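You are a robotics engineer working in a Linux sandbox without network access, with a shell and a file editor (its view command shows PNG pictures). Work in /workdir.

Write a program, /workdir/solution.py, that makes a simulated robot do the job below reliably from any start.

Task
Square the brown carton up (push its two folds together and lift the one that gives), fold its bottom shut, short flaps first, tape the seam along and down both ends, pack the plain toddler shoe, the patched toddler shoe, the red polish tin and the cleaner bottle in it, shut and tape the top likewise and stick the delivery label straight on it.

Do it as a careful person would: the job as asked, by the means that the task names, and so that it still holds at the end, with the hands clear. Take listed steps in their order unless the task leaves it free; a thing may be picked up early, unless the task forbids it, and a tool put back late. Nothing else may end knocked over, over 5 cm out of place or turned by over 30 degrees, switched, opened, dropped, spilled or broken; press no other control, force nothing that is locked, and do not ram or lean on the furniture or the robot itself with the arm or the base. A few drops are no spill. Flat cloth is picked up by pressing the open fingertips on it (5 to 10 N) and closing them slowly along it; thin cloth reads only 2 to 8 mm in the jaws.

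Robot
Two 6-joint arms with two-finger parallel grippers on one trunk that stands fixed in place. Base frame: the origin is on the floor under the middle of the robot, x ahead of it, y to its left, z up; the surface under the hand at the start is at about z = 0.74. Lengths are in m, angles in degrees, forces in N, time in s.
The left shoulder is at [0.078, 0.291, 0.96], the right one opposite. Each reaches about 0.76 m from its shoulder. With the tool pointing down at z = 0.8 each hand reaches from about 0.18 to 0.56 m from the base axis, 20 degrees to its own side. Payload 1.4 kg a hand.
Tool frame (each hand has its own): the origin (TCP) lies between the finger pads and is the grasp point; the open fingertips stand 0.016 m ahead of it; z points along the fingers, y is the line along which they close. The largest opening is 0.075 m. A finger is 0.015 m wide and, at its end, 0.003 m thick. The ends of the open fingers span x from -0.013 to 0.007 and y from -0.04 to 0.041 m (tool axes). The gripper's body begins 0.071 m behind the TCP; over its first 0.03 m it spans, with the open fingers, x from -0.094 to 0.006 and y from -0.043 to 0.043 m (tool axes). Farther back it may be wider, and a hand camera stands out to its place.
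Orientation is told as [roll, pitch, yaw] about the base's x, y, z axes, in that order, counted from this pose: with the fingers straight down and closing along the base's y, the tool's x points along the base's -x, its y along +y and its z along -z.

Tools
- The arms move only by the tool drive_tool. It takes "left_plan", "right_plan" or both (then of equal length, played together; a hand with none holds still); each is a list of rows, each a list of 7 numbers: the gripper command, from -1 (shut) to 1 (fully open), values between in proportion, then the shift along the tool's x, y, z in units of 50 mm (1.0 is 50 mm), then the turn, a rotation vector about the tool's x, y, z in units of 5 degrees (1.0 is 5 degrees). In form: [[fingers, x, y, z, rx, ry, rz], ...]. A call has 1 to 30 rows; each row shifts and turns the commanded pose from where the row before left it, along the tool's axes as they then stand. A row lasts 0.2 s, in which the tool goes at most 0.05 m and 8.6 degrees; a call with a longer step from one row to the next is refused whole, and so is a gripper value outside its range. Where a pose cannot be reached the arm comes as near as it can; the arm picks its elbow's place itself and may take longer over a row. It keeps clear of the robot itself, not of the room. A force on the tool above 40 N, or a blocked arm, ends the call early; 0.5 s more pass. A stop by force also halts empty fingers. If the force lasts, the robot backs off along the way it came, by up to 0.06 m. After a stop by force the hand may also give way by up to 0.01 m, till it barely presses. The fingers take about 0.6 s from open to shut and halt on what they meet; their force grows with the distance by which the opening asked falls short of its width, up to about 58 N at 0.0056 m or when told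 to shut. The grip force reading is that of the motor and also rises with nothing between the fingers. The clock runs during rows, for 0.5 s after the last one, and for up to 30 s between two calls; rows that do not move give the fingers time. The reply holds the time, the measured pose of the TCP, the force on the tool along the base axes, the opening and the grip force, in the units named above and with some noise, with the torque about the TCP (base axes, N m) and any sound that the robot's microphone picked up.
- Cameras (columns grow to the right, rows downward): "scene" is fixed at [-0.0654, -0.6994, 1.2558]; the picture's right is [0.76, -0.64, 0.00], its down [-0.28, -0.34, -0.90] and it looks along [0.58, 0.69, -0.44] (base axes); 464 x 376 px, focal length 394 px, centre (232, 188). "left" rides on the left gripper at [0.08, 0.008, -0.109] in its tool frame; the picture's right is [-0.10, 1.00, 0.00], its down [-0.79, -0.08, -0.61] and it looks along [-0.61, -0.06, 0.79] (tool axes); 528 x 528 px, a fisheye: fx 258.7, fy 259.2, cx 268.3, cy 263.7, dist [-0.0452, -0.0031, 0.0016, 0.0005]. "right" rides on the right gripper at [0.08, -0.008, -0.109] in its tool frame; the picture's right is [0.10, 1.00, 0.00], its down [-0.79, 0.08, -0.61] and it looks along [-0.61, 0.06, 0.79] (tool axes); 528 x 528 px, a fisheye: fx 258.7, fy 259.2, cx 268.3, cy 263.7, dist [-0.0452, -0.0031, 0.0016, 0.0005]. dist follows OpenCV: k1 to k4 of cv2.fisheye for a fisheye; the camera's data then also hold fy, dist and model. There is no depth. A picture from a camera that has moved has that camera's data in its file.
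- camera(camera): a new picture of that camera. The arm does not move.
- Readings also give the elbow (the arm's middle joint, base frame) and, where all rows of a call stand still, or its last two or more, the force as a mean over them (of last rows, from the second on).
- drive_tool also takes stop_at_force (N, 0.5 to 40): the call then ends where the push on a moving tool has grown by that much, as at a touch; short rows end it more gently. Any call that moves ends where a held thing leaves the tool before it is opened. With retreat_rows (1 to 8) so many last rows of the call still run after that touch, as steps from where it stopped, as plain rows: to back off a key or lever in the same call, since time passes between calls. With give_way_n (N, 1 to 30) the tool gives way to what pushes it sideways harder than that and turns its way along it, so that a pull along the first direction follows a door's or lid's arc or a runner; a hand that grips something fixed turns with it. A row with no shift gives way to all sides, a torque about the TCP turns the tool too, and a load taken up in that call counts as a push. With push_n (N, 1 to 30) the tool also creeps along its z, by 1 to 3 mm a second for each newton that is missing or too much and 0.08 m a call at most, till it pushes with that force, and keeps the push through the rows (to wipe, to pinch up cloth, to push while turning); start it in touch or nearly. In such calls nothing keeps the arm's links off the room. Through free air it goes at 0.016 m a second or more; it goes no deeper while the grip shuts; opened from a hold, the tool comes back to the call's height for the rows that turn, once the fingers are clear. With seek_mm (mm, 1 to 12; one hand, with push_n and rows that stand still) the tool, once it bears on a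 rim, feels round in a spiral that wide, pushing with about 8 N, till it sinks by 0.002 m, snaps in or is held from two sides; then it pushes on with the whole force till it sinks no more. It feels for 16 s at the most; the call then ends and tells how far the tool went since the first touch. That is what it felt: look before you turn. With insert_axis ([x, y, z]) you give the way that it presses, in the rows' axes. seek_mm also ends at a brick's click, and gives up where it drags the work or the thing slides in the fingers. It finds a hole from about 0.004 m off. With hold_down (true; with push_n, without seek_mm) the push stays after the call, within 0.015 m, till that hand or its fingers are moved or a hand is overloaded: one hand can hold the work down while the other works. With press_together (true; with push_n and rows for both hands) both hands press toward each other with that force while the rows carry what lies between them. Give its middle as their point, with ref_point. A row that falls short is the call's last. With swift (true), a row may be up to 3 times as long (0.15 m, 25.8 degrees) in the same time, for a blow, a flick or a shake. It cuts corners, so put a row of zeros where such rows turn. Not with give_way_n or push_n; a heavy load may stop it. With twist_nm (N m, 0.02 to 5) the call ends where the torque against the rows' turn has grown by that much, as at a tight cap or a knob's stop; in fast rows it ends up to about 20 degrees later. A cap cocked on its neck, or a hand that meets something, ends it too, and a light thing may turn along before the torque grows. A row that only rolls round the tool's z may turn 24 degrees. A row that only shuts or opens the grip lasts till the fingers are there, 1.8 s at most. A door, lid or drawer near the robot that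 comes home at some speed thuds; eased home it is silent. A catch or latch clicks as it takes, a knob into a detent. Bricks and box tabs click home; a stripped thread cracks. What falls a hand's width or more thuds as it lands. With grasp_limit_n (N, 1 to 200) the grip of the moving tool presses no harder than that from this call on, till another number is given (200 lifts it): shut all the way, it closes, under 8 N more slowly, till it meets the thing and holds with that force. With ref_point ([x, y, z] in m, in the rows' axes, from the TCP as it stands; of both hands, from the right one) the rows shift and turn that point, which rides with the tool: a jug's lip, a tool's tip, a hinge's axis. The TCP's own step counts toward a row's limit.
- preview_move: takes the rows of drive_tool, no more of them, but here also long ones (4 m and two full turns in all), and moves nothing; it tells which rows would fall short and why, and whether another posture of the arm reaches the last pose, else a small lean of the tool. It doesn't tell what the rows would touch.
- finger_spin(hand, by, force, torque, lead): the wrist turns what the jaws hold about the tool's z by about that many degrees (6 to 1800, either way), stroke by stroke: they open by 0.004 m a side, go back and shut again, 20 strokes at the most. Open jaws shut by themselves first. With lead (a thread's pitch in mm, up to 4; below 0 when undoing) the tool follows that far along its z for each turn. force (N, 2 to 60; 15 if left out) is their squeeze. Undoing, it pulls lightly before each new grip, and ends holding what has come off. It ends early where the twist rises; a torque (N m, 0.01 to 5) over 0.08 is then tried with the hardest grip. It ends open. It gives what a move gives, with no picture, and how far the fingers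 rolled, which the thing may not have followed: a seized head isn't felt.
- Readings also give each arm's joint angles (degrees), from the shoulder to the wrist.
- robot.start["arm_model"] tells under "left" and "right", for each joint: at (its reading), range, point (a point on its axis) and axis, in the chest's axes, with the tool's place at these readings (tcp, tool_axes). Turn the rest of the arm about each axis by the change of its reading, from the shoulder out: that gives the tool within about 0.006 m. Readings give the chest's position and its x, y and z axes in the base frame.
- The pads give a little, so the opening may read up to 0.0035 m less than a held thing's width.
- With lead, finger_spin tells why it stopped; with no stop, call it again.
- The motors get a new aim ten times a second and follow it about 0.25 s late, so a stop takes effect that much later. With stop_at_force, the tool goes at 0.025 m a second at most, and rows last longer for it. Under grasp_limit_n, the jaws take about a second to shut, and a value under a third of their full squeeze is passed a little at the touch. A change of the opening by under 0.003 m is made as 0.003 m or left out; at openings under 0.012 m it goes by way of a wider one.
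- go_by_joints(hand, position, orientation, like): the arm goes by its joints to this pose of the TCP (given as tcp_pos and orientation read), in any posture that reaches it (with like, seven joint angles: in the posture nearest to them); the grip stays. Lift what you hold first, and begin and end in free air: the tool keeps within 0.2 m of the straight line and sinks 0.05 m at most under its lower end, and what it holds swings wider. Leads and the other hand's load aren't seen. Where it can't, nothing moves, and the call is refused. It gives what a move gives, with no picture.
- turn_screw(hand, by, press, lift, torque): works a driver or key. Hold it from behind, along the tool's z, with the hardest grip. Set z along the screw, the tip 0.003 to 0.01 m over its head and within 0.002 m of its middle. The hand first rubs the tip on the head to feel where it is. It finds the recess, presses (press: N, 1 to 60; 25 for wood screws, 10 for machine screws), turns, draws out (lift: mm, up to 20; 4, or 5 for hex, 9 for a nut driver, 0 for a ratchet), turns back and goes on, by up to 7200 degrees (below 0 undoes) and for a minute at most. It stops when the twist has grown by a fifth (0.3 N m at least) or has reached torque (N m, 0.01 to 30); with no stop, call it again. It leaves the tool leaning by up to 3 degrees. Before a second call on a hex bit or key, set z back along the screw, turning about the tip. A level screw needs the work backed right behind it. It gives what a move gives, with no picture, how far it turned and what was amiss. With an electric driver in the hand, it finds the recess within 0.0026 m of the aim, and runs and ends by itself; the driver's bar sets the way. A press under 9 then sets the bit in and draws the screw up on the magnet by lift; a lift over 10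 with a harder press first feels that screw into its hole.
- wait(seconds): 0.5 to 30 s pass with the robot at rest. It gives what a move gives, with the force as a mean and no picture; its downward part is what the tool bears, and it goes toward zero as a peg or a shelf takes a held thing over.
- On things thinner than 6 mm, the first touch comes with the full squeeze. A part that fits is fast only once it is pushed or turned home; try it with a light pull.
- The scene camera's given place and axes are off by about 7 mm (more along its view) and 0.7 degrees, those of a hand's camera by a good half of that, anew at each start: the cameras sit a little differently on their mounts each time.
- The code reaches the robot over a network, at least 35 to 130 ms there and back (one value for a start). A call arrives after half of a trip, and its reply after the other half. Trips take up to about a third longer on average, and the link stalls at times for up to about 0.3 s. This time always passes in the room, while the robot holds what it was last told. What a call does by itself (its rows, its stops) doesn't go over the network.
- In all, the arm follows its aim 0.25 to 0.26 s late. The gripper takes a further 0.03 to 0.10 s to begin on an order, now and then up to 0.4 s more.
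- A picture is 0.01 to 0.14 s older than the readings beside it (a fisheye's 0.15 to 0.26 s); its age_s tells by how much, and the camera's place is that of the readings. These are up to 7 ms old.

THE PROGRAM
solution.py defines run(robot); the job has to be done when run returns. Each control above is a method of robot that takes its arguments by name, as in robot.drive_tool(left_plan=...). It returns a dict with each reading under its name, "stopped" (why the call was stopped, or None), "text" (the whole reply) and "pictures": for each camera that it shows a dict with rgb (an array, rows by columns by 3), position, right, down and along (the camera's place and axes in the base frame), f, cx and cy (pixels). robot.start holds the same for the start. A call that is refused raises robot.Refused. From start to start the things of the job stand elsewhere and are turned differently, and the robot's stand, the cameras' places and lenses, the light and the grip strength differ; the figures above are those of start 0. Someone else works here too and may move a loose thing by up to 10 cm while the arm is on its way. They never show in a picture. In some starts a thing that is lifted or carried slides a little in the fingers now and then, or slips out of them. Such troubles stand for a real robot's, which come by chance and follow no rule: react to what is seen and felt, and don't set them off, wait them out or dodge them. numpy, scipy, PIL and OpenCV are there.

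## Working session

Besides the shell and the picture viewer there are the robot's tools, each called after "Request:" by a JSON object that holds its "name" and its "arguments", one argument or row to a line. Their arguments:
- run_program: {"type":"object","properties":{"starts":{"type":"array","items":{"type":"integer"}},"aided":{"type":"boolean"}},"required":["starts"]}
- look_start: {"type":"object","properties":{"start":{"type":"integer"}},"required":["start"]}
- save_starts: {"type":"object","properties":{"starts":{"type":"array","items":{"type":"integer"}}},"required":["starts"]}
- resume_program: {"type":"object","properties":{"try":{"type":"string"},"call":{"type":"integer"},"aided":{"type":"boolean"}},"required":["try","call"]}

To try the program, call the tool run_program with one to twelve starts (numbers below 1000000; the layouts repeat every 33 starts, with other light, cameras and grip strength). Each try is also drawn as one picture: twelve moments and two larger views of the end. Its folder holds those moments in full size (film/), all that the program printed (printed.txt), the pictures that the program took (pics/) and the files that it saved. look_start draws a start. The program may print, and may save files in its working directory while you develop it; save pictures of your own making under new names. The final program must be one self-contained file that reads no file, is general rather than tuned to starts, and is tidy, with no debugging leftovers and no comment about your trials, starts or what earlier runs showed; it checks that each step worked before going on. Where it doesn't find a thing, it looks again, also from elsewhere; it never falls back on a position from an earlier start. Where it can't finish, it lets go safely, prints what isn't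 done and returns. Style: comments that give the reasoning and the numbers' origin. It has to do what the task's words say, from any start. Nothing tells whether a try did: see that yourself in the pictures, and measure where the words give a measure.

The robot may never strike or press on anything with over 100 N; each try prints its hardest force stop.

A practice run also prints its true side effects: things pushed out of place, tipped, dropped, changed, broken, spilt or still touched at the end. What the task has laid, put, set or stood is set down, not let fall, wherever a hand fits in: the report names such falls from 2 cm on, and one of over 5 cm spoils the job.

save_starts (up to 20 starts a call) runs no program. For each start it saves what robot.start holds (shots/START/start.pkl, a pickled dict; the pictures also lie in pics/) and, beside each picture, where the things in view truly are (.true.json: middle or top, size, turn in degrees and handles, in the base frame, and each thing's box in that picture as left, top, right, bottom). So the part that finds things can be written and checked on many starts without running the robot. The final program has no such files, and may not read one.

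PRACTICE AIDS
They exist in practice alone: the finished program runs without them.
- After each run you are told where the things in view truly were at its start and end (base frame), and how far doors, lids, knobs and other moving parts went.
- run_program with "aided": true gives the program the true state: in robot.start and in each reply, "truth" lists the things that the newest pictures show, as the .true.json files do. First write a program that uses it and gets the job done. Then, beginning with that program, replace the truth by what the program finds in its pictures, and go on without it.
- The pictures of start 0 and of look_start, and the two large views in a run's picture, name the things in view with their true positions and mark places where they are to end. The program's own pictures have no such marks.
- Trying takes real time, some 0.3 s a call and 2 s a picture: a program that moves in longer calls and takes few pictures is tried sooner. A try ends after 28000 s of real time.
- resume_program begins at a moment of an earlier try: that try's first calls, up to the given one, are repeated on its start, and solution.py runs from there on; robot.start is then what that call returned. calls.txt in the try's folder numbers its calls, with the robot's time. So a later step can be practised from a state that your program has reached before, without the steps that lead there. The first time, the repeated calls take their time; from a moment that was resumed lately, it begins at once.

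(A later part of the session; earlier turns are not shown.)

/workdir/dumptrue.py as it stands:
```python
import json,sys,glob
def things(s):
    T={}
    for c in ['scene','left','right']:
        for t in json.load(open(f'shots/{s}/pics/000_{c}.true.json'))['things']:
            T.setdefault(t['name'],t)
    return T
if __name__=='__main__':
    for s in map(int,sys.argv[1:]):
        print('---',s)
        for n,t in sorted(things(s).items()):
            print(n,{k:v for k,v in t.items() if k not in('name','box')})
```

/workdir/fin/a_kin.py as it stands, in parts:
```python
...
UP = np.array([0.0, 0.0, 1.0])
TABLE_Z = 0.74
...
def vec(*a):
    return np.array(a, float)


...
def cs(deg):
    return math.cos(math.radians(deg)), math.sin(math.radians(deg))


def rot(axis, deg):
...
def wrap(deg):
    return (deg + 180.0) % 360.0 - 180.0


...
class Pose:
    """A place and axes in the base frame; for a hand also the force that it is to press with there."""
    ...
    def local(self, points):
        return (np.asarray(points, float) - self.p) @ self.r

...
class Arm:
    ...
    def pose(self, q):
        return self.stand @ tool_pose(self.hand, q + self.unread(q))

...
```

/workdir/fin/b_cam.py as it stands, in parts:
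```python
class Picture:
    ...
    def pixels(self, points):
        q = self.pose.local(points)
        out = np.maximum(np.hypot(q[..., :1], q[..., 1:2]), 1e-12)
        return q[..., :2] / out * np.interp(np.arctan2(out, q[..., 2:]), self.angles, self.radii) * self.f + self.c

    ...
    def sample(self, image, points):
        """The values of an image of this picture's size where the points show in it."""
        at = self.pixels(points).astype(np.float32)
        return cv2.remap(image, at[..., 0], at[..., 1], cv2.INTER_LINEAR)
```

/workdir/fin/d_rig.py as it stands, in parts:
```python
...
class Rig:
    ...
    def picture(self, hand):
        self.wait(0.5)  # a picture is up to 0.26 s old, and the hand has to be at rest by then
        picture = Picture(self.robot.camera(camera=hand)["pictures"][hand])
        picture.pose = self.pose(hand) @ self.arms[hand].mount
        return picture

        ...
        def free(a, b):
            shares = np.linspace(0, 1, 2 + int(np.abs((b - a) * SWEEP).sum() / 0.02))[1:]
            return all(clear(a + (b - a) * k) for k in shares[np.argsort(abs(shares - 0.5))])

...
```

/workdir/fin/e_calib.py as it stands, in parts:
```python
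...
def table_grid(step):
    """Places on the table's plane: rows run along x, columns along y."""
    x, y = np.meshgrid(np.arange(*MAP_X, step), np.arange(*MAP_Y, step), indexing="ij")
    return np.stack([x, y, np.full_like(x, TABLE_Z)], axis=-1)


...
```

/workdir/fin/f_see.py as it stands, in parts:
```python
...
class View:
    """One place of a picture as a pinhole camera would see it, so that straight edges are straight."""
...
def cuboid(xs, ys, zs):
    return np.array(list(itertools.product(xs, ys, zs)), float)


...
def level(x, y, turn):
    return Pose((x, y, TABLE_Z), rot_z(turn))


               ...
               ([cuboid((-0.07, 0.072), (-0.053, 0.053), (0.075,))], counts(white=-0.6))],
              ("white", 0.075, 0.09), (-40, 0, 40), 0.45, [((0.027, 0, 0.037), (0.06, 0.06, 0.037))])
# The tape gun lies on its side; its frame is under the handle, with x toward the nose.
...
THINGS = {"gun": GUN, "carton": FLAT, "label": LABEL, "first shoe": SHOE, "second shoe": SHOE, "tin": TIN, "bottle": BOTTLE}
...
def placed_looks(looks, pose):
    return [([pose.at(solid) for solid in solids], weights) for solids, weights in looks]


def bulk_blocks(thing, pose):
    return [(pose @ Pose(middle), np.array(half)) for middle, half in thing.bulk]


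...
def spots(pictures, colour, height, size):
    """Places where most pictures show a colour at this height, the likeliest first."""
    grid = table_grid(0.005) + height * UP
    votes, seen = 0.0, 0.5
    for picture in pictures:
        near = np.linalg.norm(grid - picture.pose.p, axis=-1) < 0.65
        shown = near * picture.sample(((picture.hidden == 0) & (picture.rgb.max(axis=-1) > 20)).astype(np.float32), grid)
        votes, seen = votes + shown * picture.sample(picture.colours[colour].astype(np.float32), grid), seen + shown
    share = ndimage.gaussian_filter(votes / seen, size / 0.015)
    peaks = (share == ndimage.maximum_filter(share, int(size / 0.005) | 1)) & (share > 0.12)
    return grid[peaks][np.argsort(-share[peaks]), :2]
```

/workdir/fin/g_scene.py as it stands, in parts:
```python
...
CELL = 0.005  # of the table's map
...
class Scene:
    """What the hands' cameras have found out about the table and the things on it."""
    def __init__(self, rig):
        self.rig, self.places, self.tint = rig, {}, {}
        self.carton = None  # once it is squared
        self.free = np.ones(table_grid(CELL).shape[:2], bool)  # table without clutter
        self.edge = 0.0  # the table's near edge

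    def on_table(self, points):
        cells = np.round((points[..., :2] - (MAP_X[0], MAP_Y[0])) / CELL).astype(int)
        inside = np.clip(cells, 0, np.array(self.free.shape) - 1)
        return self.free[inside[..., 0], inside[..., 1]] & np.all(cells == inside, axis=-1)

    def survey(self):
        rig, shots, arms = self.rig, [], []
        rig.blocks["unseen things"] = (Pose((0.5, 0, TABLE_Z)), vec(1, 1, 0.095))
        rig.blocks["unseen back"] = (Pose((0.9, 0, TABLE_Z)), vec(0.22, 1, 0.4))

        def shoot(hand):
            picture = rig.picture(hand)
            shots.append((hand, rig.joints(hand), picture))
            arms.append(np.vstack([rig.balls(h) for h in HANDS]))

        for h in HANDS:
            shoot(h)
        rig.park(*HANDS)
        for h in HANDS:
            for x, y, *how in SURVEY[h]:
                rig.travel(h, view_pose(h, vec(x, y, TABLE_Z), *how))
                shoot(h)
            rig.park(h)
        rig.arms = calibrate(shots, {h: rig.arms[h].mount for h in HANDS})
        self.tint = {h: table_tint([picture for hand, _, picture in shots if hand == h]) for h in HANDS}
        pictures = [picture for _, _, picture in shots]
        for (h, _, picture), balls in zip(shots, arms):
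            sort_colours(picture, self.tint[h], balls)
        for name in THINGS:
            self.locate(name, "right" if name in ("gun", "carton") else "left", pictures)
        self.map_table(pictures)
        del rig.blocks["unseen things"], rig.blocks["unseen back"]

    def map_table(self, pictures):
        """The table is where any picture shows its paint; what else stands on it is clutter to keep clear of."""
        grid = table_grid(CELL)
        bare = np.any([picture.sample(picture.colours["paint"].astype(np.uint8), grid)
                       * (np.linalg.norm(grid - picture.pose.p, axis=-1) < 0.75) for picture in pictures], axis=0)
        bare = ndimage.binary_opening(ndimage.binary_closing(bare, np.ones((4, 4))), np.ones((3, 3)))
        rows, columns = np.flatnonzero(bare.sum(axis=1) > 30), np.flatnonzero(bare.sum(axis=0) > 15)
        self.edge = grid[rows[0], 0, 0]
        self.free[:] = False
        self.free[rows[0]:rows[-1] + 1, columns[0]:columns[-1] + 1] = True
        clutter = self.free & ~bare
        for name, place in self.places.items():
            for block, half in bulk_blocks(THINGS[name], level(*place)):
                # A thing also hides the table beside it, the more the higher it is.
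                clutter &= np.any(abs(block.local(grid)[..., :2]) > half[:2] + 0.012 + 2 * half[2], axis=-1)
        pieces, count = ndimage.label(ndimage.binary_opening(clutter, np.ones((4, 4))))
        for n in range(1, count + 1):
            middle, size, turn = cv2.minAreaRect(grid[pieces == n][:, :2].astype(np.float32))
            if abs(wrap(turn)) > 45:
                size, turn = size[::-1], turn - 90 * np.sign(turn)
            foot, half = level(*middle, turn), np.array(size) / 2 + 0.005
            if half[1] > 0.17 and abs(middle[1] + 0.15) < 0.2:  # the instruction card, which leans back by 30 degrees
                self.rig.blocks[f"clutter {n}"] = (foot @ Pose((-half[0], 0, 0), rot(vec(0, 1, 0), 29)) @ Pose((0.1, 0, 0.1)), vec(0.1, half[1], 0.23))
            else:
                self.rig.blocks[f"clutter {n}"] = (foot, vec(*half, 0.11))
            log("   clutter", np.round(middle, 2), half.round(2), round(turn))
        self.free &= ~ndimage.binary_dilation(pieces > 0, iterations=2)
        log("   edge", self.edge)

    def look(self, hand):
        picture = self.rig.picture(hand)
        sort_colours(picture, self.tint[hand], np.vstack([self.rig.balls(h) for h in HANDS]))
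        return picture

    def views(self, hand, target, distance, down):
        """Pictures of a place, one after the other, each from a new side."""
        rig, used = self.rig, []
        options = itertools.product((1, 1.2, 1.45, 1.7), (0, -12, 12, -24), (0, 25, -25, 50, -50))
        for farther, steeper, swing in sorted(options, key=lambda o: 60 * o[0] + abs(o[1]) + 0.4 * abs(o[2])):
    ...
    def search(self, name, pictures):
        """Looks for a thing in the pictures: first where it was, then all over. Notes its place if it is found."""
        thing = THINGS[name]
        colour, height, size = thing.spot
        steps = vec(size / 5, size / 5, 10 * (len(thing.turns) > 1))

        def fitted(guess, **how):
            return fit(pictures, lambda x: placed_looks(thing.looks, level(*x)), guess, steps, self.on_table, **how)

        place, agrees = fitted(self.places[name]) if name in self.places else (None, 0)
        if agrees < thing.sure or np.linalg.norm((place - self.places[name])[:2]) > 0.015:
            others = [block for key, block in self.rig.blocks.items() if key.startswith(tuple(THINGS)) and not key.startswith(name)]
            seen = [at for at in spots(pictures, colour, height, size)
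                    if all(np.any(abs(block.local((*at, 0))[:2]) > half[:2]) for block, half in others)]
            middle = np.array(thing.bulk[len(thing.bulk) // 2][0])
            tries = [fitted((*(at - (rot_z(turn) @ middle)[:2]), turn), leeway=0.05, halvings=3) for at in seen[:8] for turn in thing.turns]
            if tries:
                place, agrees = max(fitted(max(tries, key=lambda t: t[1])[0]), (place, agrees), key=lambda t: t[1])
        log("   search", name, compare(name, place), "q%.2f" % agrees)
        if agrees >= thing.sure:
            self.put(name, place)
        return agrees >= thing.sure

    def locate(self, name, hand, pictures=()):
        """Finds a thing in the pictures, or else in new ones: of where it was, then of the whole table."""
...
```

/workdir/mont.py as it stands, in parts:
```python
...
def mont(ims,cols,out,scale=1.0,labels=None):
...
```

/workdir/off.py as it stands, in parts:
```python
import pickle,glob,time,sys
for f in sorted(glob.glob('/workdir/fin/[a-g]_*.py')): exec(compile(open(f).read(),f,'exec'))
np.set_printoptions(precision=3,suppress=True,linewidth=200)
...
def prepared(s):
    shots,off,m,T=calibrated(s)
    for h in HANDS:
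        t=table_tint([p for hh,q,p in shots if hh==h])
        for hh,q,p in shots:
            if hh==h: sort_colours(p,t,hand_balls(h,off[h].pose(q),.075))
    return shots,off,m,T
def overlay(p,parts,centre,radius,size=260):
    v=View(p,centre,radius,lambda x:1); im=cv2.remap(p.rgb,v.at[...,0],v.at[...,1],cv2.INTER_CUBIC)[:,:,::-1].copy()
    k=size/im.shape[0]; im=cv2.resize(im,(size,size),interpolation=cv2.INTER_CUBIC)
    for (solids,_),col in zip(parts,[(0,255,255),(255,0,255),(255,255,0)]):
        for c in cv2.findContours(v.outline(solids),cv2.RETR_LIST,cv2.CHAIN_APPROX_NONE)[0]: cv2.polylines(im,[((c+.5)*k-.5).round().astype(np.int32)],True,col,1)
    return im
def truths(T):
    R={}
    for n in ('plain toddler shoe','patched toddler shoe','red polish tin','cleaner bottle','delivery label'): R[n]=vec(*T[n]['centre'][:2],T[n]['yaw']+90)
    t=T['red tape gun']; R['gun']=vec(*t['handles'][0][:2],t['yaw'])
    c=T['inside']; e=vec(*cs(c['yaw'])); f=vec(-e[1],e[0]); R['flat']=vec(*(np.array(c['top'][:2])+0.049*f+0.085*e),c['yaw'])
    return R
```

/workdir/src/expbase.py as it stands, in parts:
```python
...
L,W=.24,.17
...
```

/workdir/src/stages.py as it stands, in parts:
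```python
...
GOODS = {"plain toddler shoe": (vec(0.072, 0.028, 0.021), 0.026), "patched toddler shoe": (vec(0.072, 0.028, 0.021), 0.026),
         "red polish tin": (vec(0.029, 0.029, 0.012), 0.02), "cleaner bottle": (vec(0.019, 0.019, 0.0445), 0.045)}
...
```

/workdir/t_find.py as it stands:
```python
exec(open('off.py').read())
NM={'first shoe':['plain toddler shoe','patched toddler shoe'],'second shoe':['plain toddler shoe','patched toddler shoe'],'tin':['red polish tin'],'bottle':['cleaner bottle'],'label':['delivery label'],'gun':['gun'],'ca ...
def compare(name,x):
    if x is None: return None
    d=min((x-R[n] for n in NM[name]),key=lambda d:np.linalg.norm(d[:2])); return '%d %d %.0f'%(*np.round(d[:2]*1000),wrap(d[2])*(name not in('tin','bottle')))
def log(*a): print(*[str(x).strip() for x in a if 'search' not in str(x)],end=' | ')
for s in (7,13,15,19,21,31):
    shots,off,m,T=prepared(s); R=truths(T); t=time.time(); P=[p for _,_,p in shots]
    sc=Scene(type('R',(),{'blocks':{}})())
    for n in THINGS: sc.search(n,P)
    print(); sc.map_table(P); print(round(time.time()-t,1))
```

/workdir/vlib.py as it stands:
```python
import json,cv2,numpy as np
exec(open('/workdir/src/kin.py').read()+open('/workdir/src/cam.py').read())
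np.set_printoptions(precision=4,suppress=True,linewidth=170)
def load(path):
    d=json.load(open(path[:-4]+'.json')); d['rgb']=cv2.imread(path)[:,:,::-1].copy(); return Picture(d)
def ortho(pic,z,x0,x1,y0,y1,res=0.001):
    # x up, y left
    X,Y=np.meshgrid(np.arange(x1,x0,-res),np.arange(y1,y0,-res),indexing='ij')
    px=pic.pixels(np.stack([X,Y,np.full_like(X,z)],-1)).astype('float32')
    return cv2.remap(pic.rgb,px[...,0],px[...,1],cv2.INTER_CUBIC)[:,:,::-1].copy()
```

View /workdir/start0/pics/000_scene.png

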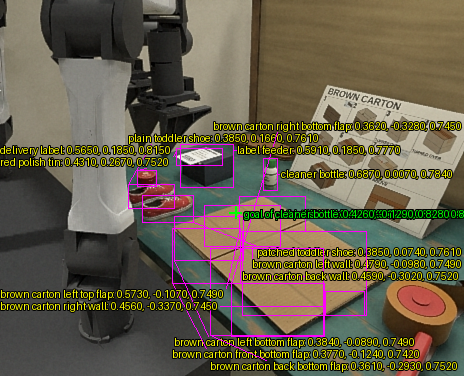

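```bash
cd /workdir; cat mont.py lay.py; python3 t_find.py; python3 lay.py | head -40
```

```text
import cv2,numpy as np,sys
def mont(ims,cols,out,scale=1.0,labels=None):
    ims=[cv2.resize(i,None,fx=scale,fy=scale,interpolation=cv2.INTER_AREA if scale<1 else cv2.INTER_CUBIC) for i in ims]
    h=max(i.shape[0] for i in ims); w=max(i.shape[1] for i in ims)
    rows=(len(ims)+cols-1)//cols
    M=np.zeros((rows*h,cols*w,3),np.uint8)
    for k,i in enumerate(ims):
        r,c=divmod(k,cols); M[r*h:r*h+i.shape[0],c*w:c*w+i.shape[1]]=i
        if labels: cv2.putText(M,str(labels[k]),(c*w+4,r*h+16),0,0.55,(0,255,255),2)
    cv2.imwrite(out,M)
import sys
from vlib import *
from dumptrue import things
res=0.004; x0,x1,y0,y1=0.05,0.85,-0.75,0.45
tiles=[]
for s in range(33):
    T=things(s); acc=None
    ims=[]
    for c in ['scene','left','right']:
        p=load(f'shots/{s}/pics/000_{c}.png'); o=ortho(p,0.74,x0,x1,y0,y1,res); ims.append(o)
    hs=[cv2.cvtColor(o,cv2.COLOR_BGR2HSV) for o in ims]
    teal=np.any([(h[...,0]>70)&(h[...,0]<105)&(h[...,1]>50) for h in hs],axis=0)
    teal=ndimage.binary_opening(teal,iterations=1)
    im=ims[0].copy()//3; im[teal]=(130,130,40)
    px=lambda p:(int((y1-p[1])/res),int((x1-p[0])/res))
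    def rect(c,yaw,a,b,col):
        e=vec(*cs(yaw)); f=vec(-e[1],e[0]); c=np.array(c[:2]); cv2.polylines(im,[np.array([px(c+i*a/2*e+j*b/2*f) for i,j in((1,1),(1,-1),(-1,-1),(-1,1))])],True,col,1)
    for n,t in T.items():
        c=t.get('centre',t.get('top'))
        if n=='inside':
            e=vec(*cs(t['yaw'])); f=vec(-e[1],e[0]); rect(np.array(c[:2])+0.049*f+0.085*e,t['yaw'],.41,.281,(0,200,255))
        if 'shoe' in n: rect(c,t['yaw'],.055,.144,(0,0,255))
        if 'tin' in n: cv2.circle(im,px(c),7,(255,0,255),1)
        if 'bottle' in n: cv2.circle(im,px(c),5,(0,255,0),1)
        if 'label' in n and 'feeder' not in n: rect(c,t['yaw'],.076,.114,(255,255,255))
    for x in (0.2,0.4,0.6): cv2.line(im,px((x,y0)),px((x,y0+0.04)),(255,255,255),1)
    rect((0.43,-0.15),125,.248,.178,(255,255,0))
    cv2.putText(im,str(s),(3,14),0,0.5,(0,255,255),1); tiles.append(im[:200,:300])
while len(tiles)%6: tiles.append(tiles[0]*0)
cv2.imwrite('v/m1.png',np.vstack([np.hstack(tiles[i:i+6]) for i in range(0,len(tiles),6)]))
gun 10 4 1 q0.81 | carton 6 -2 1 q0.87 | label 89 248 32 q0.28 | first shoe 2 2 -0 q0.55 | second shoe 2 1 -0 q0.48 | tin 2 3 0 q0.83 | bottle 2 2 0 q1.04 | 
clutter [ 0.4  -0.78] [0.03 0.06] 27 | clutter [0.46 0.27] [0.06 0.05] 0 | clutter [0.52 0.33] [0.01 0.02] 0 | clutter [ 0.72 -0.8 ] [0.12 0.05] -21 | clutter [ 0.77 -0.16] [0.13 0.21] 4 | clutter [ 0.75 -0.6 ] [0.03 0.03] 0 | clutter [0.81 0.24] [0.08 0.15] 0 | edge 0.1650000000000001 | 5.9
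gun 2 2 -1 q0.77 | carton 1 -1 -0 q0.88 | label 1 0 -1 q0.95 | first shoe 99 -847 79 q0.45 | second shoe 0 2 -1 q0.53 | tin 1 1 0 q0.86 | bottle 1 0 0 q1.00 | 
clutter [ 0.18 -0.41] [0.02 0.01] 0 | clutter [0.28 0.03] [0.07 0.03] 0 | clutter [ 0.69 -0.83] [0.09 0.05] 0 | clutter [ 0.77 -0.04] [0.14 0.37] -4 | clutter [ 0.75 -0.66] [0.04 0.03] 0 | clutter [ 0.85 -0.7 ] [0.05 0.02] -14 | edge 0.1650000000000001 | 5.9
gun 0 -7 -0 q0.80 | carton 3 -10 1 q0.76 | label -232 -1031 -4 q0.70 | first shoe 184 -974 42 q0.63 | second shoe 7 -6 -3 q0.57 | tin 4 -10 -0 q0.63 | bottle 5 -10 -0 q0.54 | 
clutter [0.35 0.3 ] [0.01 0.04] 0 | clutter [0.35 0.4 ] [0.02 0.02] 0 | clutter [0.42 0.18] [0.03 0.06] 0 | clutter [0.72 0.29] [0.09 0.06] 0 | clutter [ 0.85 -0.24] [0.07 0.23] 0 | clutter [ 0.85 -0.78] [0.06 0.05] 0 | edge 0.34500000000000025 | 6.1
gun -2 1 -0 q0.83 | carton -5 -3 -0 q0.91 | label 67 -1020 80 q0.73 | first shoe -5 3 -2 q0.56 | second shoe 121 -885 -54 q0.61 | tin -5 0 0 q0.88 | bottle -3 -1 0 q0.93 | 
clutter [0.25 0.14] [0.07 0.03] -11 | clutter [0.44 0.27] [0.06 0.06] 15 | clutter [0.52 0.38] [0.01 0.02] 0 | clutter [ 0.73 -0.16] [0.15 0.21] 0 | clutter [ 0.68 -0.73] [0.06 0.05] 0 | clutter [ 0.75 -0.56] [0.03 0.03] 0 | clutter [0.8  0.29] [0.07 0.15] 0 | edge 0.1600000000000001 | 6.0
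gun 4 0 -0 q0.81 | carton 1 -1 1 q0.90 | label -307 292 -46 q0.36 | first shoe -1 1 0 q0.58 | second shoe -2 0 0 q0.48 | tin 0 0 0 q0.87 | bottle -1 0 0 q0.64 | 
clutter [ 0.33 -0.31] [0.01 0.01] 0 | clutter [ 0.53 -0.72] [0.03 0.03] 0 | clutter [0.76 0.23] [0.1  0.06] 21 | clutter [ 0.83 -0.73] [0.09 0.05] 0 | clutter [ 0.83 -0.24] [0.09 0.21] 0 | clutter [ 0.89 -0.55] [0.03 0.03] 0 | clutter [0.9  0.34] [0.02 0.07] 0 | edge 0.3000000000000002 | 6.1
gun 4 5 1 q0.78 | carton 1 1 0 q0.95 | label -144 369 32 q0.24 | first shoe 52 -847 101 q0.62 | second shoe 2 3 0 q0.54 | tin 0 2 0 q0.85 | bottle 1 2 -0 q0.91 | 
clutter [0.33 0.08] [0.06 0.02] 0 | clutter [0.49 0.19] [0.06 0.05] 0 | clutter [0.52 0.33] [0.01 0.02] 0 | clutter [ 0.7  -0.81] [0.13 0.05] -22 | clutter [ 0.77 -0.2 ] [0.12 0.21] 0 | clutter [ 0.67 -0.44] [0.01 0.01] 0 | clutter [ 0.75 -0.61] [0.03 0.03] 0 | clutter [0.81 0.24] [0.08 0.14] 0 | clutter [ 0.88 -0.63] [0.01 0.01] 0 | edge 0.1600000000000001 | 6.0
```

```bash
cd /workdir; cat > t1.py <<'E'
exec(open('off.py').read())
ims=[]
for s in (7,15,19,21,31):
    shots,off,m,T=prepared(s); R=truths(T); L=level(*R['delivery label']); c=L.p+.075*UP
    P=[p for h,_,p in shots]
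    def sh(p):
        at=p.pixels(c); r=c-p.pose.p
        return (np.linalg.norm(at-p.c)<230)*-r[2]/(r@r)
    for p in sorted(P,key=sh)[-3:]:
        ims.append(overlay(p,placed_looks(LABEL.looks,L),c,.11,170))
        v=View(p,c,.11,lambda x:1); w=cv2.remap(np.dstack([p.colours['white']*255,p.hidden*255,p.colours['dark']*120]).astype(np.uint8),v.at[...,0],v.at[...,1],cv2.INTER_NEAREST); ims.append(cv2.resize(w,(170,170)))
        rgb=p.sample(p.rgb,L.at(cuboid(np.linspace(-.05,.05,9),np.linspace(-.03,.03,9),(.075,)))[None])[0]
        print(s,np.percentile(rgb[:,1],[30,80]),np.median(p.rgb[...,1][p.colours['teal']]),end=' | ')
    print((spots(P,'white',.075,.09)[:6]-c[:2]).round(2).tolist())
mont(ims,6,'v/m1.png')
E
python3 t1.py
```

```text
7 [219. 232.] 93.0 | 7 [172. 255.] 115.0 | 7 [ 67. 242.] 118.0 | [[0.29, -0.58], [0.11, 0.26], [0.24, -0.4], [0.49, -0.45], [0.25, -0.25], [0.07, -1.06]]
15 [175. 210.] 102.0 | 15 [175. 230.] 113.0 | 15 [27. 74.] 116.0 | [[0.21, -0.46], [-0.18, -1.06], [-0.05, -1.19], [0.0, -0.01], [-0.01, 0.26], [-0.57, -0.95]]
19 [248. 255.] 114.0 | 19 [ 81. 250.] 117.0 | 19 [230. 254.] 126.0 | [[-0.17, 0.34], [-0.0, 0.3], [0.27, -0.58], [0.07, -1.04], [0.18, -1.21], [0.22, -0.39]]
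21 [239. 251.] 100.0 | 21 [218. 232.] 109.0 | 21 [ 76. 245.] 111.0 | [[-0.25, 0.35], [0.1, -0.41], [-0.25, -0.97], [0.13, -0.6], [-0.09, -1.15], [0.13, -0.28]]
31 [197. 228.] 102.0 | 31 [206. 232.] 96.0 | 31 [198. 238.] 106.0 | [[0.26, -0.53], [-0.03, 0.41], [0.23, -0.35], [0.05, 0.32], [0.13, -1.13], [0.04, -1.0]]
```

View /workdir/v/m1.png

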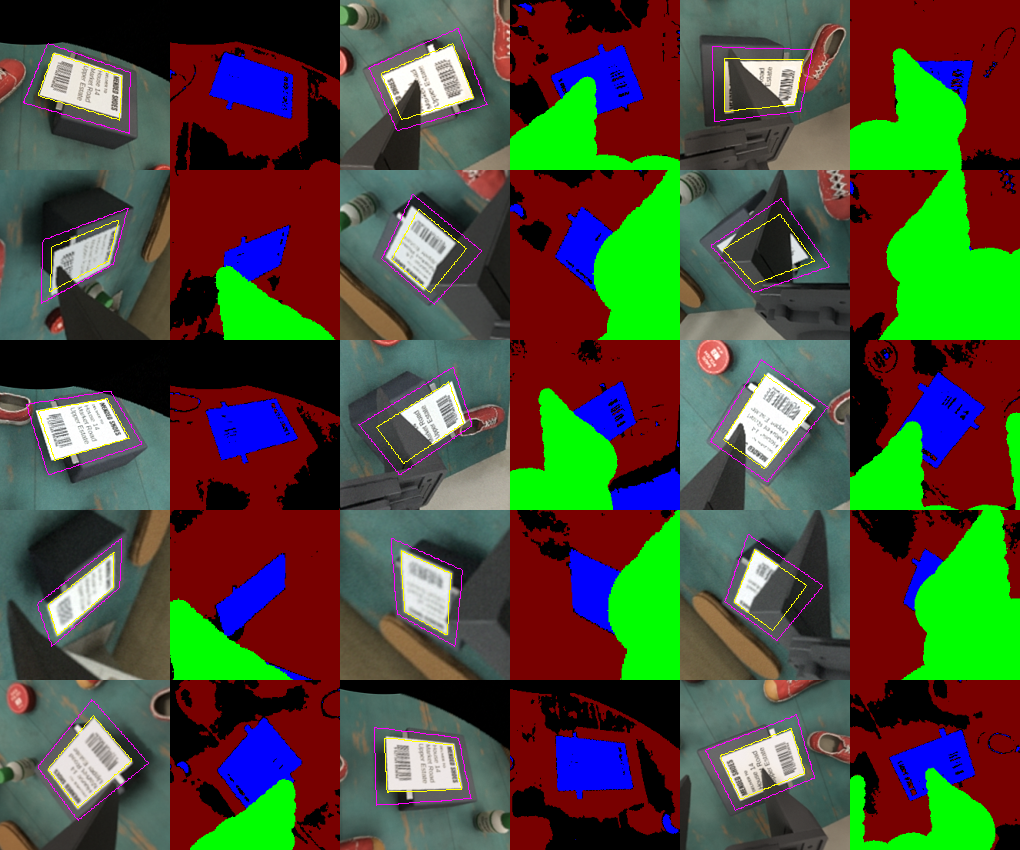

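```bash
cd /workdir; python3 - <<'E'
import re
def sub(f,a,b,n=1):
    s=open(f).read(); assert s.count(a)>=1,(f,a); open(f,'w').write(s.replace(a,b) if n==0 else s.replace(a,b,n))
f='fin/f_see.py'
sub(f,'''    share = ndimage.gaussian_filter(votes / seen, size / 0.015)
    peaks = (share == ndimage.maximum_filter(share, int(size / 0.005) | 1)) & (share > 0.12)
    return grid[peaks][np.argsort(-share[peaks]), :2]''','''    share = ndimage.gaussian_filter(votes / seen, size / 0.015) - ndimage.gaussian_filter(votes / seen, size / 0.006)
    peaks = (share == ndimage.maximum_filter(share, int(size / 0.005) | 1)) & (share > 0.05)
    return grid[peaks][np.argsort(-share[peaks])]''')
sub(f,'"""Places where most pictures show a colour at this height, the likeliest first."""','"""Places where most pictures show a patch of a colour at this height, the likeliest first."""')
f='fin/g_scene.py'
sub(f,'''        for name in THINGS:
            self.locate(name, "right" if name in ("gun", "carton") else "left", pictures)
        self.map_table(pictures)
''','''        self.map_table(pictures)
''')
sub(f,'''        self.free[rows[0]:rows[-1] + 1, columns[0]:columns[-1] + 1] = True
        clutter = self.free & ~bare
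        for name, place in self.places.items():
            for block, half in bulk_blocks(THINGS[name], level(*place)):
''','''        self.free[rows[0]:rows[-1] + 1, columns[0]:columns[-1] + 1] = True
        clutter = self.free & ~bare
        for name, thing in THINGS.items():
            for block, half in bulk_blocks(thing, self.locate(name, "right" if name in ("gun", "carton") else "left", pictures)):
''')
sub(f,'''            seen = [at for at in spots(pictures, colour, height, size)
                    if all(np.any(abs(block.local((*at, 0))[:2]) > half[:2]) for block, half in others)]
''','''            # The goods and the label lie on the carton's left. Far right there is red clutter.
            seen = [at[:2] for at in spots(pictures, colour, height, size)
                    if self.on_table(at) and (name in ("gun", "carton") or at[1] > -0.3)
                    and all(np.any(abs(block.local(at)[:2]) > half[:2]) for block, half in others)]
''')
E
cat > t_find.py <<'E'
exec(open('off.py').read())
NM={'first shoe':['plain toddler shoe','patched toddler shoe'],'second shoe':['plain toddler shoe','patched toddler shoe'],'tin':['red polish tin'],'bottle':['cleaner bottle'],'label':['delivery label'],'gun':['gun'],'carton':['flat']}
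def compare(name,x):
    if x is None: return None
    d=min((x-R[n] for n in NM[name]),key=lambda d:np.linalg.norm(d[:2])); return '%d %d %.0f'%(*np.round(d[:2]*1000),wrap(d[2])*(name not in('tin','bottle')))
def log(*a): print(*[str(x).strip() for x in a if 'search' not in str(x)],end=' | ')
ims=[]
for s in (7,13,15,19,21,31):
    shots,off,m,T=prepared(s); R=truths(T); t=time.time(); P=[p for _,_,p in shots]
    sc=Scene(type('R',(),{'blocks':{}})()); sc.views=lambda *a: iter(()); sc.rig.park=lambda *a: None
    try: sc.map_table(P)
    except Trouble as e: print(e)
    print(round(time.time()-t,1))
    g=table_grid(CELL); w=[np.clip(.8-np.linalg.norm(g-p.pose.p,axis=-1),0,1)**4*(p.sample(p.hidden,g)==0)*(p.sample(p.rgb,g).max(-1)>10) for p in P]
    im=(sum(p.sample(p.rgb,g)*k[...,None] for p,k in zip(P,w))/(sum(w)[...,None]+1e-9)).astype(np.uint8)[...,::-1].copy()
    im[~sc.free]//=2; im=cv2.resize(im,None,fx=1.6,fy=1.6)
    for n,(b,h) in sc.rig.blocks.items():
        c=b.at(cuboid(*[(-x,x) for x in h]))[:,:2]; cv2.polylines(im,[cv2.convexHull(((c-g[0,0,:2])/CELL*1.6)[:,::-1].astype(np.int32))],True,(0,255,255) if 'clutter' in n else (255,0,255),1)
    ims.append(im[::-1,::-1].copy())
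mont(ims,2,'v/m1.png')
E
python3 t_find.py
```

```text
gun 10 4 1 q0.81 | carton 7 -1 1 q0.86 | label 220 -246 7 q0.56 | first shoe 2 2 -0 q0.54 | second shoe -1 0 2 q0.49 | tin 2 3 0 q0.83 | bottle 2 2 0 q1.04 | clutter [ 0.4  -0.78] [0.03 0.06] 27 | clutter [0.46 0.27] [0.06 0.05] 0 | clutter [0.52 0.33] [0.01 0.02] 0 | clutter [ 0.72 -0.8 ] [0.12 0.05] -21 | clutter [ 0.77 -0.2 ] [0.13 0.18] 0 | clutter [ 0.75 -0.6 ] [0.03 0.03] 0 | clutter [0.81 0.25] [0.08 0.13] 0 | edge 0.1650000000000001 | 5.4
gun 2 3 -1 q0.77 | carton 2 -1 -0 q0.89 | label 1 0 -1 q0.95 | first shoe 0 2 -1 q0.53 | second shoe 1 1 -1 q0.49 | tin 1 1 0 q0.86 | bottle 1 0 0 q1.00 | clutter [ 0.18 -0.41] [0.02 0.01] 0 | clutter [ 0.39 -0.83] [0.03 0.06] 27 | clutter [ 0.69 -0.83] [0.09 0.05] 0 | clutter [ 0.77 -0.04] [0.14 0.37] -4 | clutter [ 0.75 -0.66] [0.04 0.03] 0 | clutter [ 0.85 -0.7 ] [0.05 0.02] -14 | edge 0.1650000000000001 | 5.8
gun 0 -7 -0 q0.80 | carton 2 -9 1 q0.77 | label 7 -9 -0 q0.78 | first shoe 7 -6 -2 q0.57 | second shoe 4 -7 -2 q0.48 | tin 4 -10 -0 q0.63 | bottle 5 -10 -0 q0.54 | clutter [0.35 0.31] [0.01 0.03] 0 | clutter [0.35 0.4 ] [0.02 0.02] 0 | clutter [ 0.58 -0.79] [0.05 0.03] -45 | clutter [ 0.85 -0.24] [0.07 0.23] 0 | clutter [ 0.85 -0.78] [0.06 0.05] 0 | edge 0.34500000000000025 | 5.2
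gun -2 1 -0 q0.83 | carton -5 -2 -0 q0.89 | label -4 0 -1 q0.89 | first shoe -5 3 -2 q0.56 | second shoe -4 -1 0 q0.49 | tin -5 0 0 q0.88 | bottle -3 -1 0 q0.93 | clutter [ 0.37 -0.72] [0.03 0.03] 0 | clutter [ 0.73 -0.16] [0.15 0.21] 0 | clutter [ 0.67 -0.73] [0.07 0.05] 0 | clutter [ 0.75 -0.56] [0.03 0.03] 0 | clutter [0.8  0.29] [0.07 0.15] 0 | edge 0.1600000000000001 | 5.6
gun 2 0 -0 q0.81 | carton 1 -3 0 q0.91 | label -1 -1 -1 q0.71 | first shoe -1 1 0 q0.58 | second shoe -2 0 1 q0.48 | tin 0 0 0 q0.87 | bottle -1 0 0 q0.64 | clutter [ 0.33 -0.31] [0.01 0.01] 0 | clutter [ 0.53 -0.72] [0.03 0.03] 0 | clutter [ 0.83 -0.73] [0.09 0.05] 0 | clutter [ 0.83 -0.24] [0.09 0.21] 0 | clutter [ 0.89 -0.55] [0.03 0.03] 0 | clutter [0.9  0.34] [0.02 0.07] 0 | edge 0.3000000000000002 | 4.9
gun 3 4 0 q0.79 | carton 1 -1 0 q0.93 | label 2 2 -0 q0.90 | first shoe 1 4 0 q0.54 | second shoe 1 1 -0 q0.49 | tin 0 2 0 q0.85 | bottle 1 2 -0 q0.91 | clutter [ 0.39 -0.79] [0.03 0.06] 31 | clutter [0.52 0.34] [0.01 0.02] 0 | clutter [ 0.7  -0.81] [0.13 0.05] -22 | clutter [ 0.77 -0.2 ] [0.12 0.21] 0 | clutter [ 0.67 -0.44] [0.01 0.01] 0 | clutter [ 0.75 -0.61] [0.03 0.03] 0 | clutter [0.81 0.24] [0.08 0.14] 0 | clutter [ 0.88 -0.63] [0.01 0.01] 0 | edge 0.1600000000000001 | 5.1
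```

View /workdir/v/m1.png

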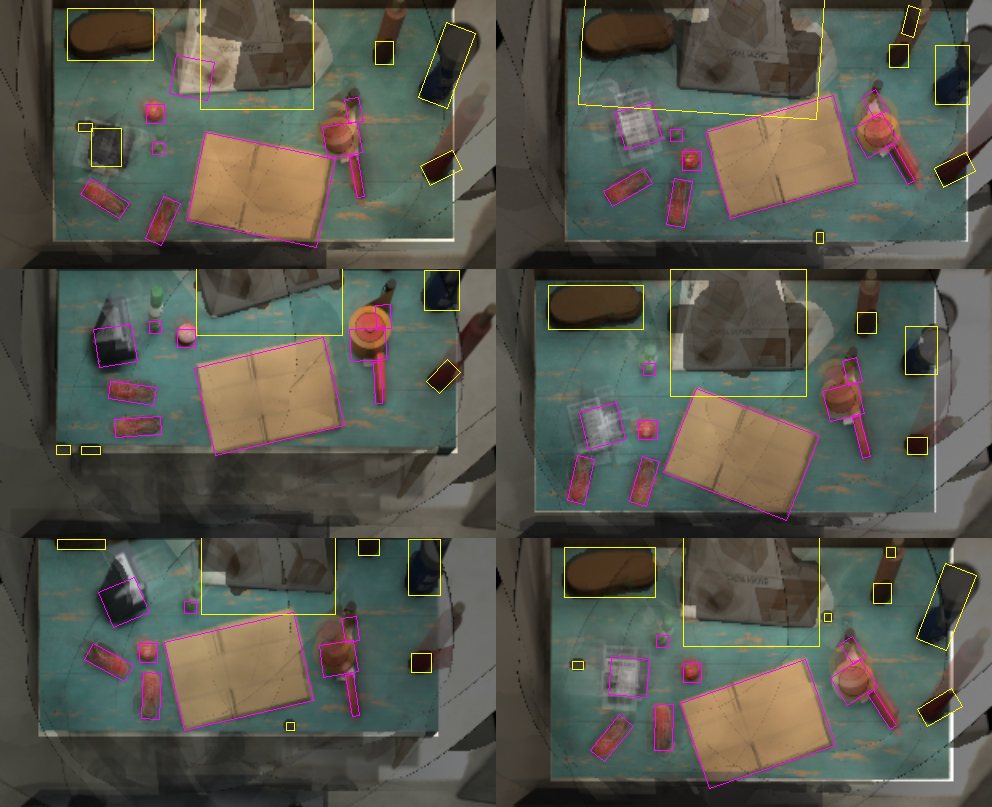

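```bash
cd /workdir; cat > ed.py <<'E'
def sub(f,a,b,n=1):
    f=f if '/' in f else __import__('glob').glob('/workdir/fin/'+f+'_*.py')[0]
    s=open(f).read(); assert s.count(a)>=1,(f,a); assert n==0 or s.count(a)==1,('many',f,a); open(f,'w').write(s.replace(a,b))
def cut(f,a,b,new):
    """replace from the start of a up to (not including) b"""
    f=f if '/' in f else __import__('glob').glob('/workdir/fin/'+f+'_*.py')[0]
    s=open(f).read(); assert s.count(a)==1,(f,a,s.count(a)); i=s.index(a); j=s.index(b,i+1) if b else len(s); open(f,'w').write(s[:i]+new+s[j:])
E
python3 - <<'E'
from ed import *
cut('g','    def map_table','    def look(','''    def map_table(self, pictures):
        """The table is where any picture shows its paint; what else stands on it is clutter to keep clear of."""
        grid, blocks = table_grid(CELL), self.rig.blocks
        x, y = grid[..., 0], grid[..., 1]
        bare = np.any([picture.sample(picture.colours["paint"].astype(np.uint8), grid)
                       * (np.linalg.norm(grid - picture.pose.p, axis=-1) < 0.75) for picture in pictures], axis=0)
        bare = ndimage.binary_opening(ndimage.binary_closing(bare, np.ones((4, 4))), np.ones((3, 3)))
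        columns = np.flatnonzero(bare.sum(axis=0) > 15)
        self.edge = np.median(x[bare[:, columns].argmax(axis=0), 0])
        self.free = (x >= self.edge) & (x <= x[bare.sum(axis=1) > 30].max()) & (y >= y[0, columns[0]]) & (y <= y[0, columns[-1]])
        clutter = self.free & ~bare

        def find(*names):
            for name in names:
                for block, half in bulk_blocks(THINGS[name], self.locate(name, "left" if names[0] == "label" else "right", pictures)):
                    # A thing also hides the table beside it, the more the higher it is.
                    clutter[np.all(abs(block.local(grid)[..., :2]) < half[:2] + 0.012 + 2 * half[2], axis=-1)] = False

        # The instruction card is the one wide thing behind the carton. It leans back by 30 degrees.
        find("gun", "carton")
        wide = ndimage.binary_opening(clutter & (abs(y + 0.17) < 0.3) & (x > self.edge + 0.3), np.ones((4, 30)))
        if wide.any():
            self.back = x[wide].min()
            low, high = np.percentile(y[wide & (x < self.back + 0.08)], (0, 100))
            foot = Pose((self.back, (low + high) / 2, TABLE_Z), rot(vec(0, 1, 0), 29))
            blocks["instructions"] = (foot @ Pose((0.1, 0, 0.1)), vec(0.1, (high - low) / 2, 0.23))
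            self.free &= (x < self.back) | (y < low) | (y > high)
            log("   card", self.back.round(3), round(low, 2), round(high, 2))
        find("label", *GOODS)
        pieces, count = ndimage.label(ndimage.binary_opening(clutter & self.free, np.ones((7, 7))))
        for n in range(1, count + 1):
            middle, size, turn = cv2.minAreaRect(grid[pieces == n][:, :2].astype(np.float32))
            blocks[f"clutter {n}"] = (level(*middle, turn), vec(size[0] / 2 + 0.005, size[1] / 2 + 0.005, 0.11))
            log("   clutter", np.round(middle, 2), np.round(size, 2))
        self.free &= ~ndimage.binary_dilation(pieces > 0, iterations=2)
        log("   edge", self.edge.round(3))

''')
sub('g','''        self.edge = 0.0  # the table's near edge''','''        self.edge, self.back = 0.0, MAP_X[1]  # the table's near edge, and the foot of the instruction card''')
E
python3 t_find.py
```

```text
gun 10 4 1 q0.81 | carton 7 -1 1 q0.85 | card 0.64 -0.37 0.04 | label 1 2 0 q0.49 | first shoe 2 2 -0 q0.54 | second shoe -1 0 2 q0.49 | tin 2 3 0 q0.83 | bottle 2 2 0 q1.04 | clutter [ 0.39 -0.77] [0.05 0.05] | clutter [ 0.66 -0.77] [0.09 0.09] | clutter [ 0.77 -0.8 ] [0.04 0.09] | clutter [ 0.75 -0.6 ] [0.04 0.04] | clutter [0.81 0.24] [0.27 0.15] | edge 0.17 | 4.9
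gun 2 3 -1 q0.77 | carton 2 -1 -0 q0.89 | card 0.63 -0.39 0.02 | label 1 0 -1 q0.95 | first shoe 0 2 -1 q0.53 | second shoe 1 1 -1 q0.49 | tin 1 1 0 q0.86 | bottle 1 0 0 q1.00 | clutter [ 0.38 -0.84] [0.08 0.06] | clutter [ 0.65 -0.83] [0.09 0.1 ] | clutter [ 0.74 -0.65] [0.03 0.03] | clutter [0.81 0.18] [0.29 0.15] | edge 0.165 | 5.0
gun 0 -7 -0 q0.80 | carton 2 -9 1 q0.77 | card 0.81 -0.46 -0.02 | label 7 -9 -0 q0.78 | first shoe 7 -6 -2 q0.57 | second shoe 4 -7 -2 q0.48 | tin 4 -10 -0 q0.63 | bottle 5 -10 -0 q0.54 | clutter [ 0.57 -0.78] [0.04 0.04] | clutter [ 0.85 -0.78] [0.11 0.09] | edge 0.35 | 4.9
gun -2 1 -0 q0.83 | carton -5 -2 -0 q0.89 | card 0.61 -0.36 0.05 | label -4 0 -1 q0.89 | first shoe -5 3 -2 q0.56 | second shoe -4 -1 0 q0.49 | tin -5 0 0 q0.88 | bottle -3 -1 0 q0.93 | clutter [ 0.37 -0.72] [0.04 0.05] | clutter [ 0.64 -0.73] [0.09 0.08] | clutter [ 0.75 -0.56] [0.03 0.03] | clutter [0.8  0.29] [0.28 0.13] | edge 0.16 | 5.1
gun 2 0 -0 q0.81 | carton 1 -3 0 q0.91 | card 0.765 -0.44 -0.03 | label -1 -1 -1 q0.71 | first shoe -1 1 0 q0.58 | second shoe -2 0 1 q0.48 | tin 0 0 0 q0.87 | bottle -1 0 0 q0.64 | clutter [ 0.53 -0.72] [0.04 0.05] | clutter [ 0.83 -0.73] [0.16 0.08] | clutter [ 0.89 -0.55] [0.04 0.04] | edge 0.3 | 4.6
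gun 3 4 0 q0.79 | carton 1 -1 0 q0.93 | card 0.655 -0.4 0.02 | label 2 2 -0 q0.90 | first shoe 1 4 0 q0.54 | second shoe 1 1 -0 q0.49 | tin 0 2 0 q0.85 | bottle 1 2 -0 q0.91 | clutter [ 0.39 -0.79] [0.05 0.11] | clutter [ 0.71 -0.78] [0.09 0.2 ] | clutter [ 0.74 -0.61] [0.03 0.04] | clutter [0.81 0.24] [0.28 0.14] | edge 0.165 | 4.9
```

```bash
cd /workdir; sed -i 's/(-40, 0, 40), 0.45,/(-40, 0, 40), 0.4,/' fin/f_see.py; cat dumptrue.py | head -12; cat > t1.py <<'E'
exec(open('off.py').read())
from dumptrue import things
for s in range(33):
    T=things(s); c=T['inside']; e=vec(*cs(c['yaw'])); f=vec(-e[1],e[0]); m=np.array(c['top'][:2])+0.049*f
    o='%2d C %.2f %.2f %4d'%(s,*m,c['yaw'])
    for n,k in (('plain toddler shoe','S'),('patched toddler shoe','S'),('red polish tin','T'),('cleaner bottle','B'),('delivery label','L'),('red tape gun','G')):
        if n in T:
            t=T[n]; p=t['handles'][0] if k=='G' else t['centre']
            o+=' |%s %.2f %.2f'%(k,*p[:2])+(' %d'%wrap(t['yaw']+90*(k!='G')) if k in 'SLG' else '')
    print(o.replace(' 0.',' .').replace('-0.','-.'))
E
python3 t1.py
```

```text
import json,sys,glob
def things(s):
    T={}
    for c in ['scene','left','right']:
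        for t in json.load(open(f'shots/{s}/pics/000_{c}.true.json'))['things']:
            T.setdefault(t['name'],t)
    return T
if __name__=='__main__':
    for s in map(int,sys.argv[1:]):
        print('---',s)
        for n,t in sorted(things(s).items()):
            print(n,{k:v for k,v in t.items() if k not in('name','box')})Traceback (most recent call last):
  File "/workdir/t1.py", line 4, in <module>
    T=things(s); c=T['inside']; e=vec(*cs(c['yaw'])); f=vec(-e[1],e[0]); m=np.array(c['top'][:2])+0.049*f
                   ~^^^^^^^^^^
KeyError: 'inside'
```

```bash
cd /workdir; sed -i "s/T=things(s); c=T\['inside'\]/T=things(s); c=T.get('inside',{'yaw':0,'top':[0,0]})/" t1.py; python3 t1.py
```

```text
 0 C .00 .05    0 |S .39 .17 2 |S .39 .07 -1 |T .43 .27 |B .69 .01 |L .56 .18 0
 1 C .00 .05    0 |S .43 .16 -128 |S .39 .02 -1 |T .56 .00 |B .65 -.04 |L .64 .08 4
 2 C .00 .05    0 |S .33 .28 89 |S .46 .18 170 |T .46 .34 |B .64 .18 |L .57 .30 14
 3 C .00 .05    0 |S .40 .36 -102 |S .34 .17 -1 |T .54 .16 |B .64 .06 |L .50 .28 -6
 4 C .00 .05    0 |S .28 .27 -1 |S .30 .18 -5 |T .27 .37 |B .57 .11 |L .45 .28 -14
 5 C .00 .05    0 |S .24 .28 -101 |S .34 .15 3 |T .49 .04 |B .35 .26 |L .51 .22 -2
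 6 C .00 .05    0 |S .45 .23 162 |S .36 .03 15 |T .52 .02 |B .71 -.07 |L .67 .07 -10
 7 C .00 .05    0 |S .30 .27 58 |S .23 .09 154 |T .56 .11 |B .46 .10 |L .43 .25 -17
 8 C .00 .05    0 |S .44 .12 174 |S .45 -.01 -164 |T .44 .25 |B .69 -.11 |L .64 .15 0
 9 C .00 .05    0 |S .45 .34 87 |S .40 .17 -12 |T .72 .22 |B .56 .18 |L .54 .32 7
10 C .00 .05    0 |S .38 .26 155 |S .35 .08 -26 |T .59 .05 |B .52 .03 |L .57 .17 -9
11 C .00 .05    0 |S .42 .23 33 |S .40 .08 3 |T .70 .04 |B .57 -.02 |L .58 .16 22
12 C .00 .05    0 |S .25 .17 -91 |S .30 .01 -176 |T .50 -.02 |B .34 .10 |L .48 .12 22
13 C .00 .05    0 |S .33 .18 121 |S .29 .03 171 |T .42 -.01 |B .49 .04 |L .50 .14 16
14 C .00 .05    0 |S .33 .31 96 |S .36 .13 -1 |T .42 .29 |B .50 .39 |L .56 .23 36
15 C .00 .05    0 |S .53 .19 84 |S .42 .17 95 |T .70 .03 |B .73 .12 |L .65 .24 9
16 C .00 .05    0 |S .38 .26 162 |S .41 .12 5 |T .60 .12 |B .71 .00 |L .52 .26 0
17 C .00 .05    0 |S .48 .30 60 |S .36 .11 1 |T .62 .01 |B .49 .12 |L .66 .19 24
18 C .00 .05    0 |S .35 .27 18 |S .31 .12 -169 |T .63 -.03 |B .47 .37 |L .53 .20 6
19 C .00 .05    0 |S .27 .33 169 |S .26 .14 164 |T .42 .13 |B .61 .12 |L .41 .26 15
20 C .00 .05    0 |S .34 .20 -94 |S .37 .06 10 |T .53 .02 |B .64 -.01 |L .56 .14 0
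21 C .00 .05    0 |S .53 .26 -119 |S .43 .13 -4 |T .56 .14 |B .70 .00 |L .70 .20 24
22 C .00 .05    0 |S .29 .21 24 |S .39 .04 -3 |T .59 .01 |B .52 .25 |L .57 .14 -1
23 C .00 .05    0 |S .36 .18 -31 |S .34 .02 -1 |T .50 .01 |B .59 -.05 |L .52 .14 0
24 C .00 .05    0 |S .26 .20 68 |S .37 .19 101 |T .45 .04 |B .61 .05 |L .52 .18 0
25 C .00 .05    0 |S .32 .30 -32 |S .33 .14 -2 |T .46 .14 |B .54 .05 |L .47 .28 2
26 C .00 .05    0 |S .45 .26 -157 |S .45 .15 -15 |T .59 .12 |B .71 .15 |L .60 .28 -15
27 C .00 .05    0 |S .42 .31 88 |S .46 .16 -176 |T .66 .14 |B .71 .02 |L .56 .29 33
28 C .00 .05    0 |S .36 .23 -52 |S .35 .07 164 |T .51 .03 |B .62 .00 |L .56 .18 0
29 C .00 .05    0 |S .38 .29 172 |S .37 .11 -5 |T .51 .08 |B .69 .01 |L .56 .27 -6
30 C .00 .05    0 |S .47 .31 -12 |S .47 .16 -8 |T .68 .09 |B .56 .40 |L .61 .29 5
31 C .00 .05    0 |S .29 .23 140 |S .33 .07 -2 |T .50 -.02 |B .60 .08 |L .46 .18 -4
32 C .00 .05    0 |S .31 .21 9 |S .34 .10 -1 |T .52 .06 |B .61 .01 |L .52 .23 33
```

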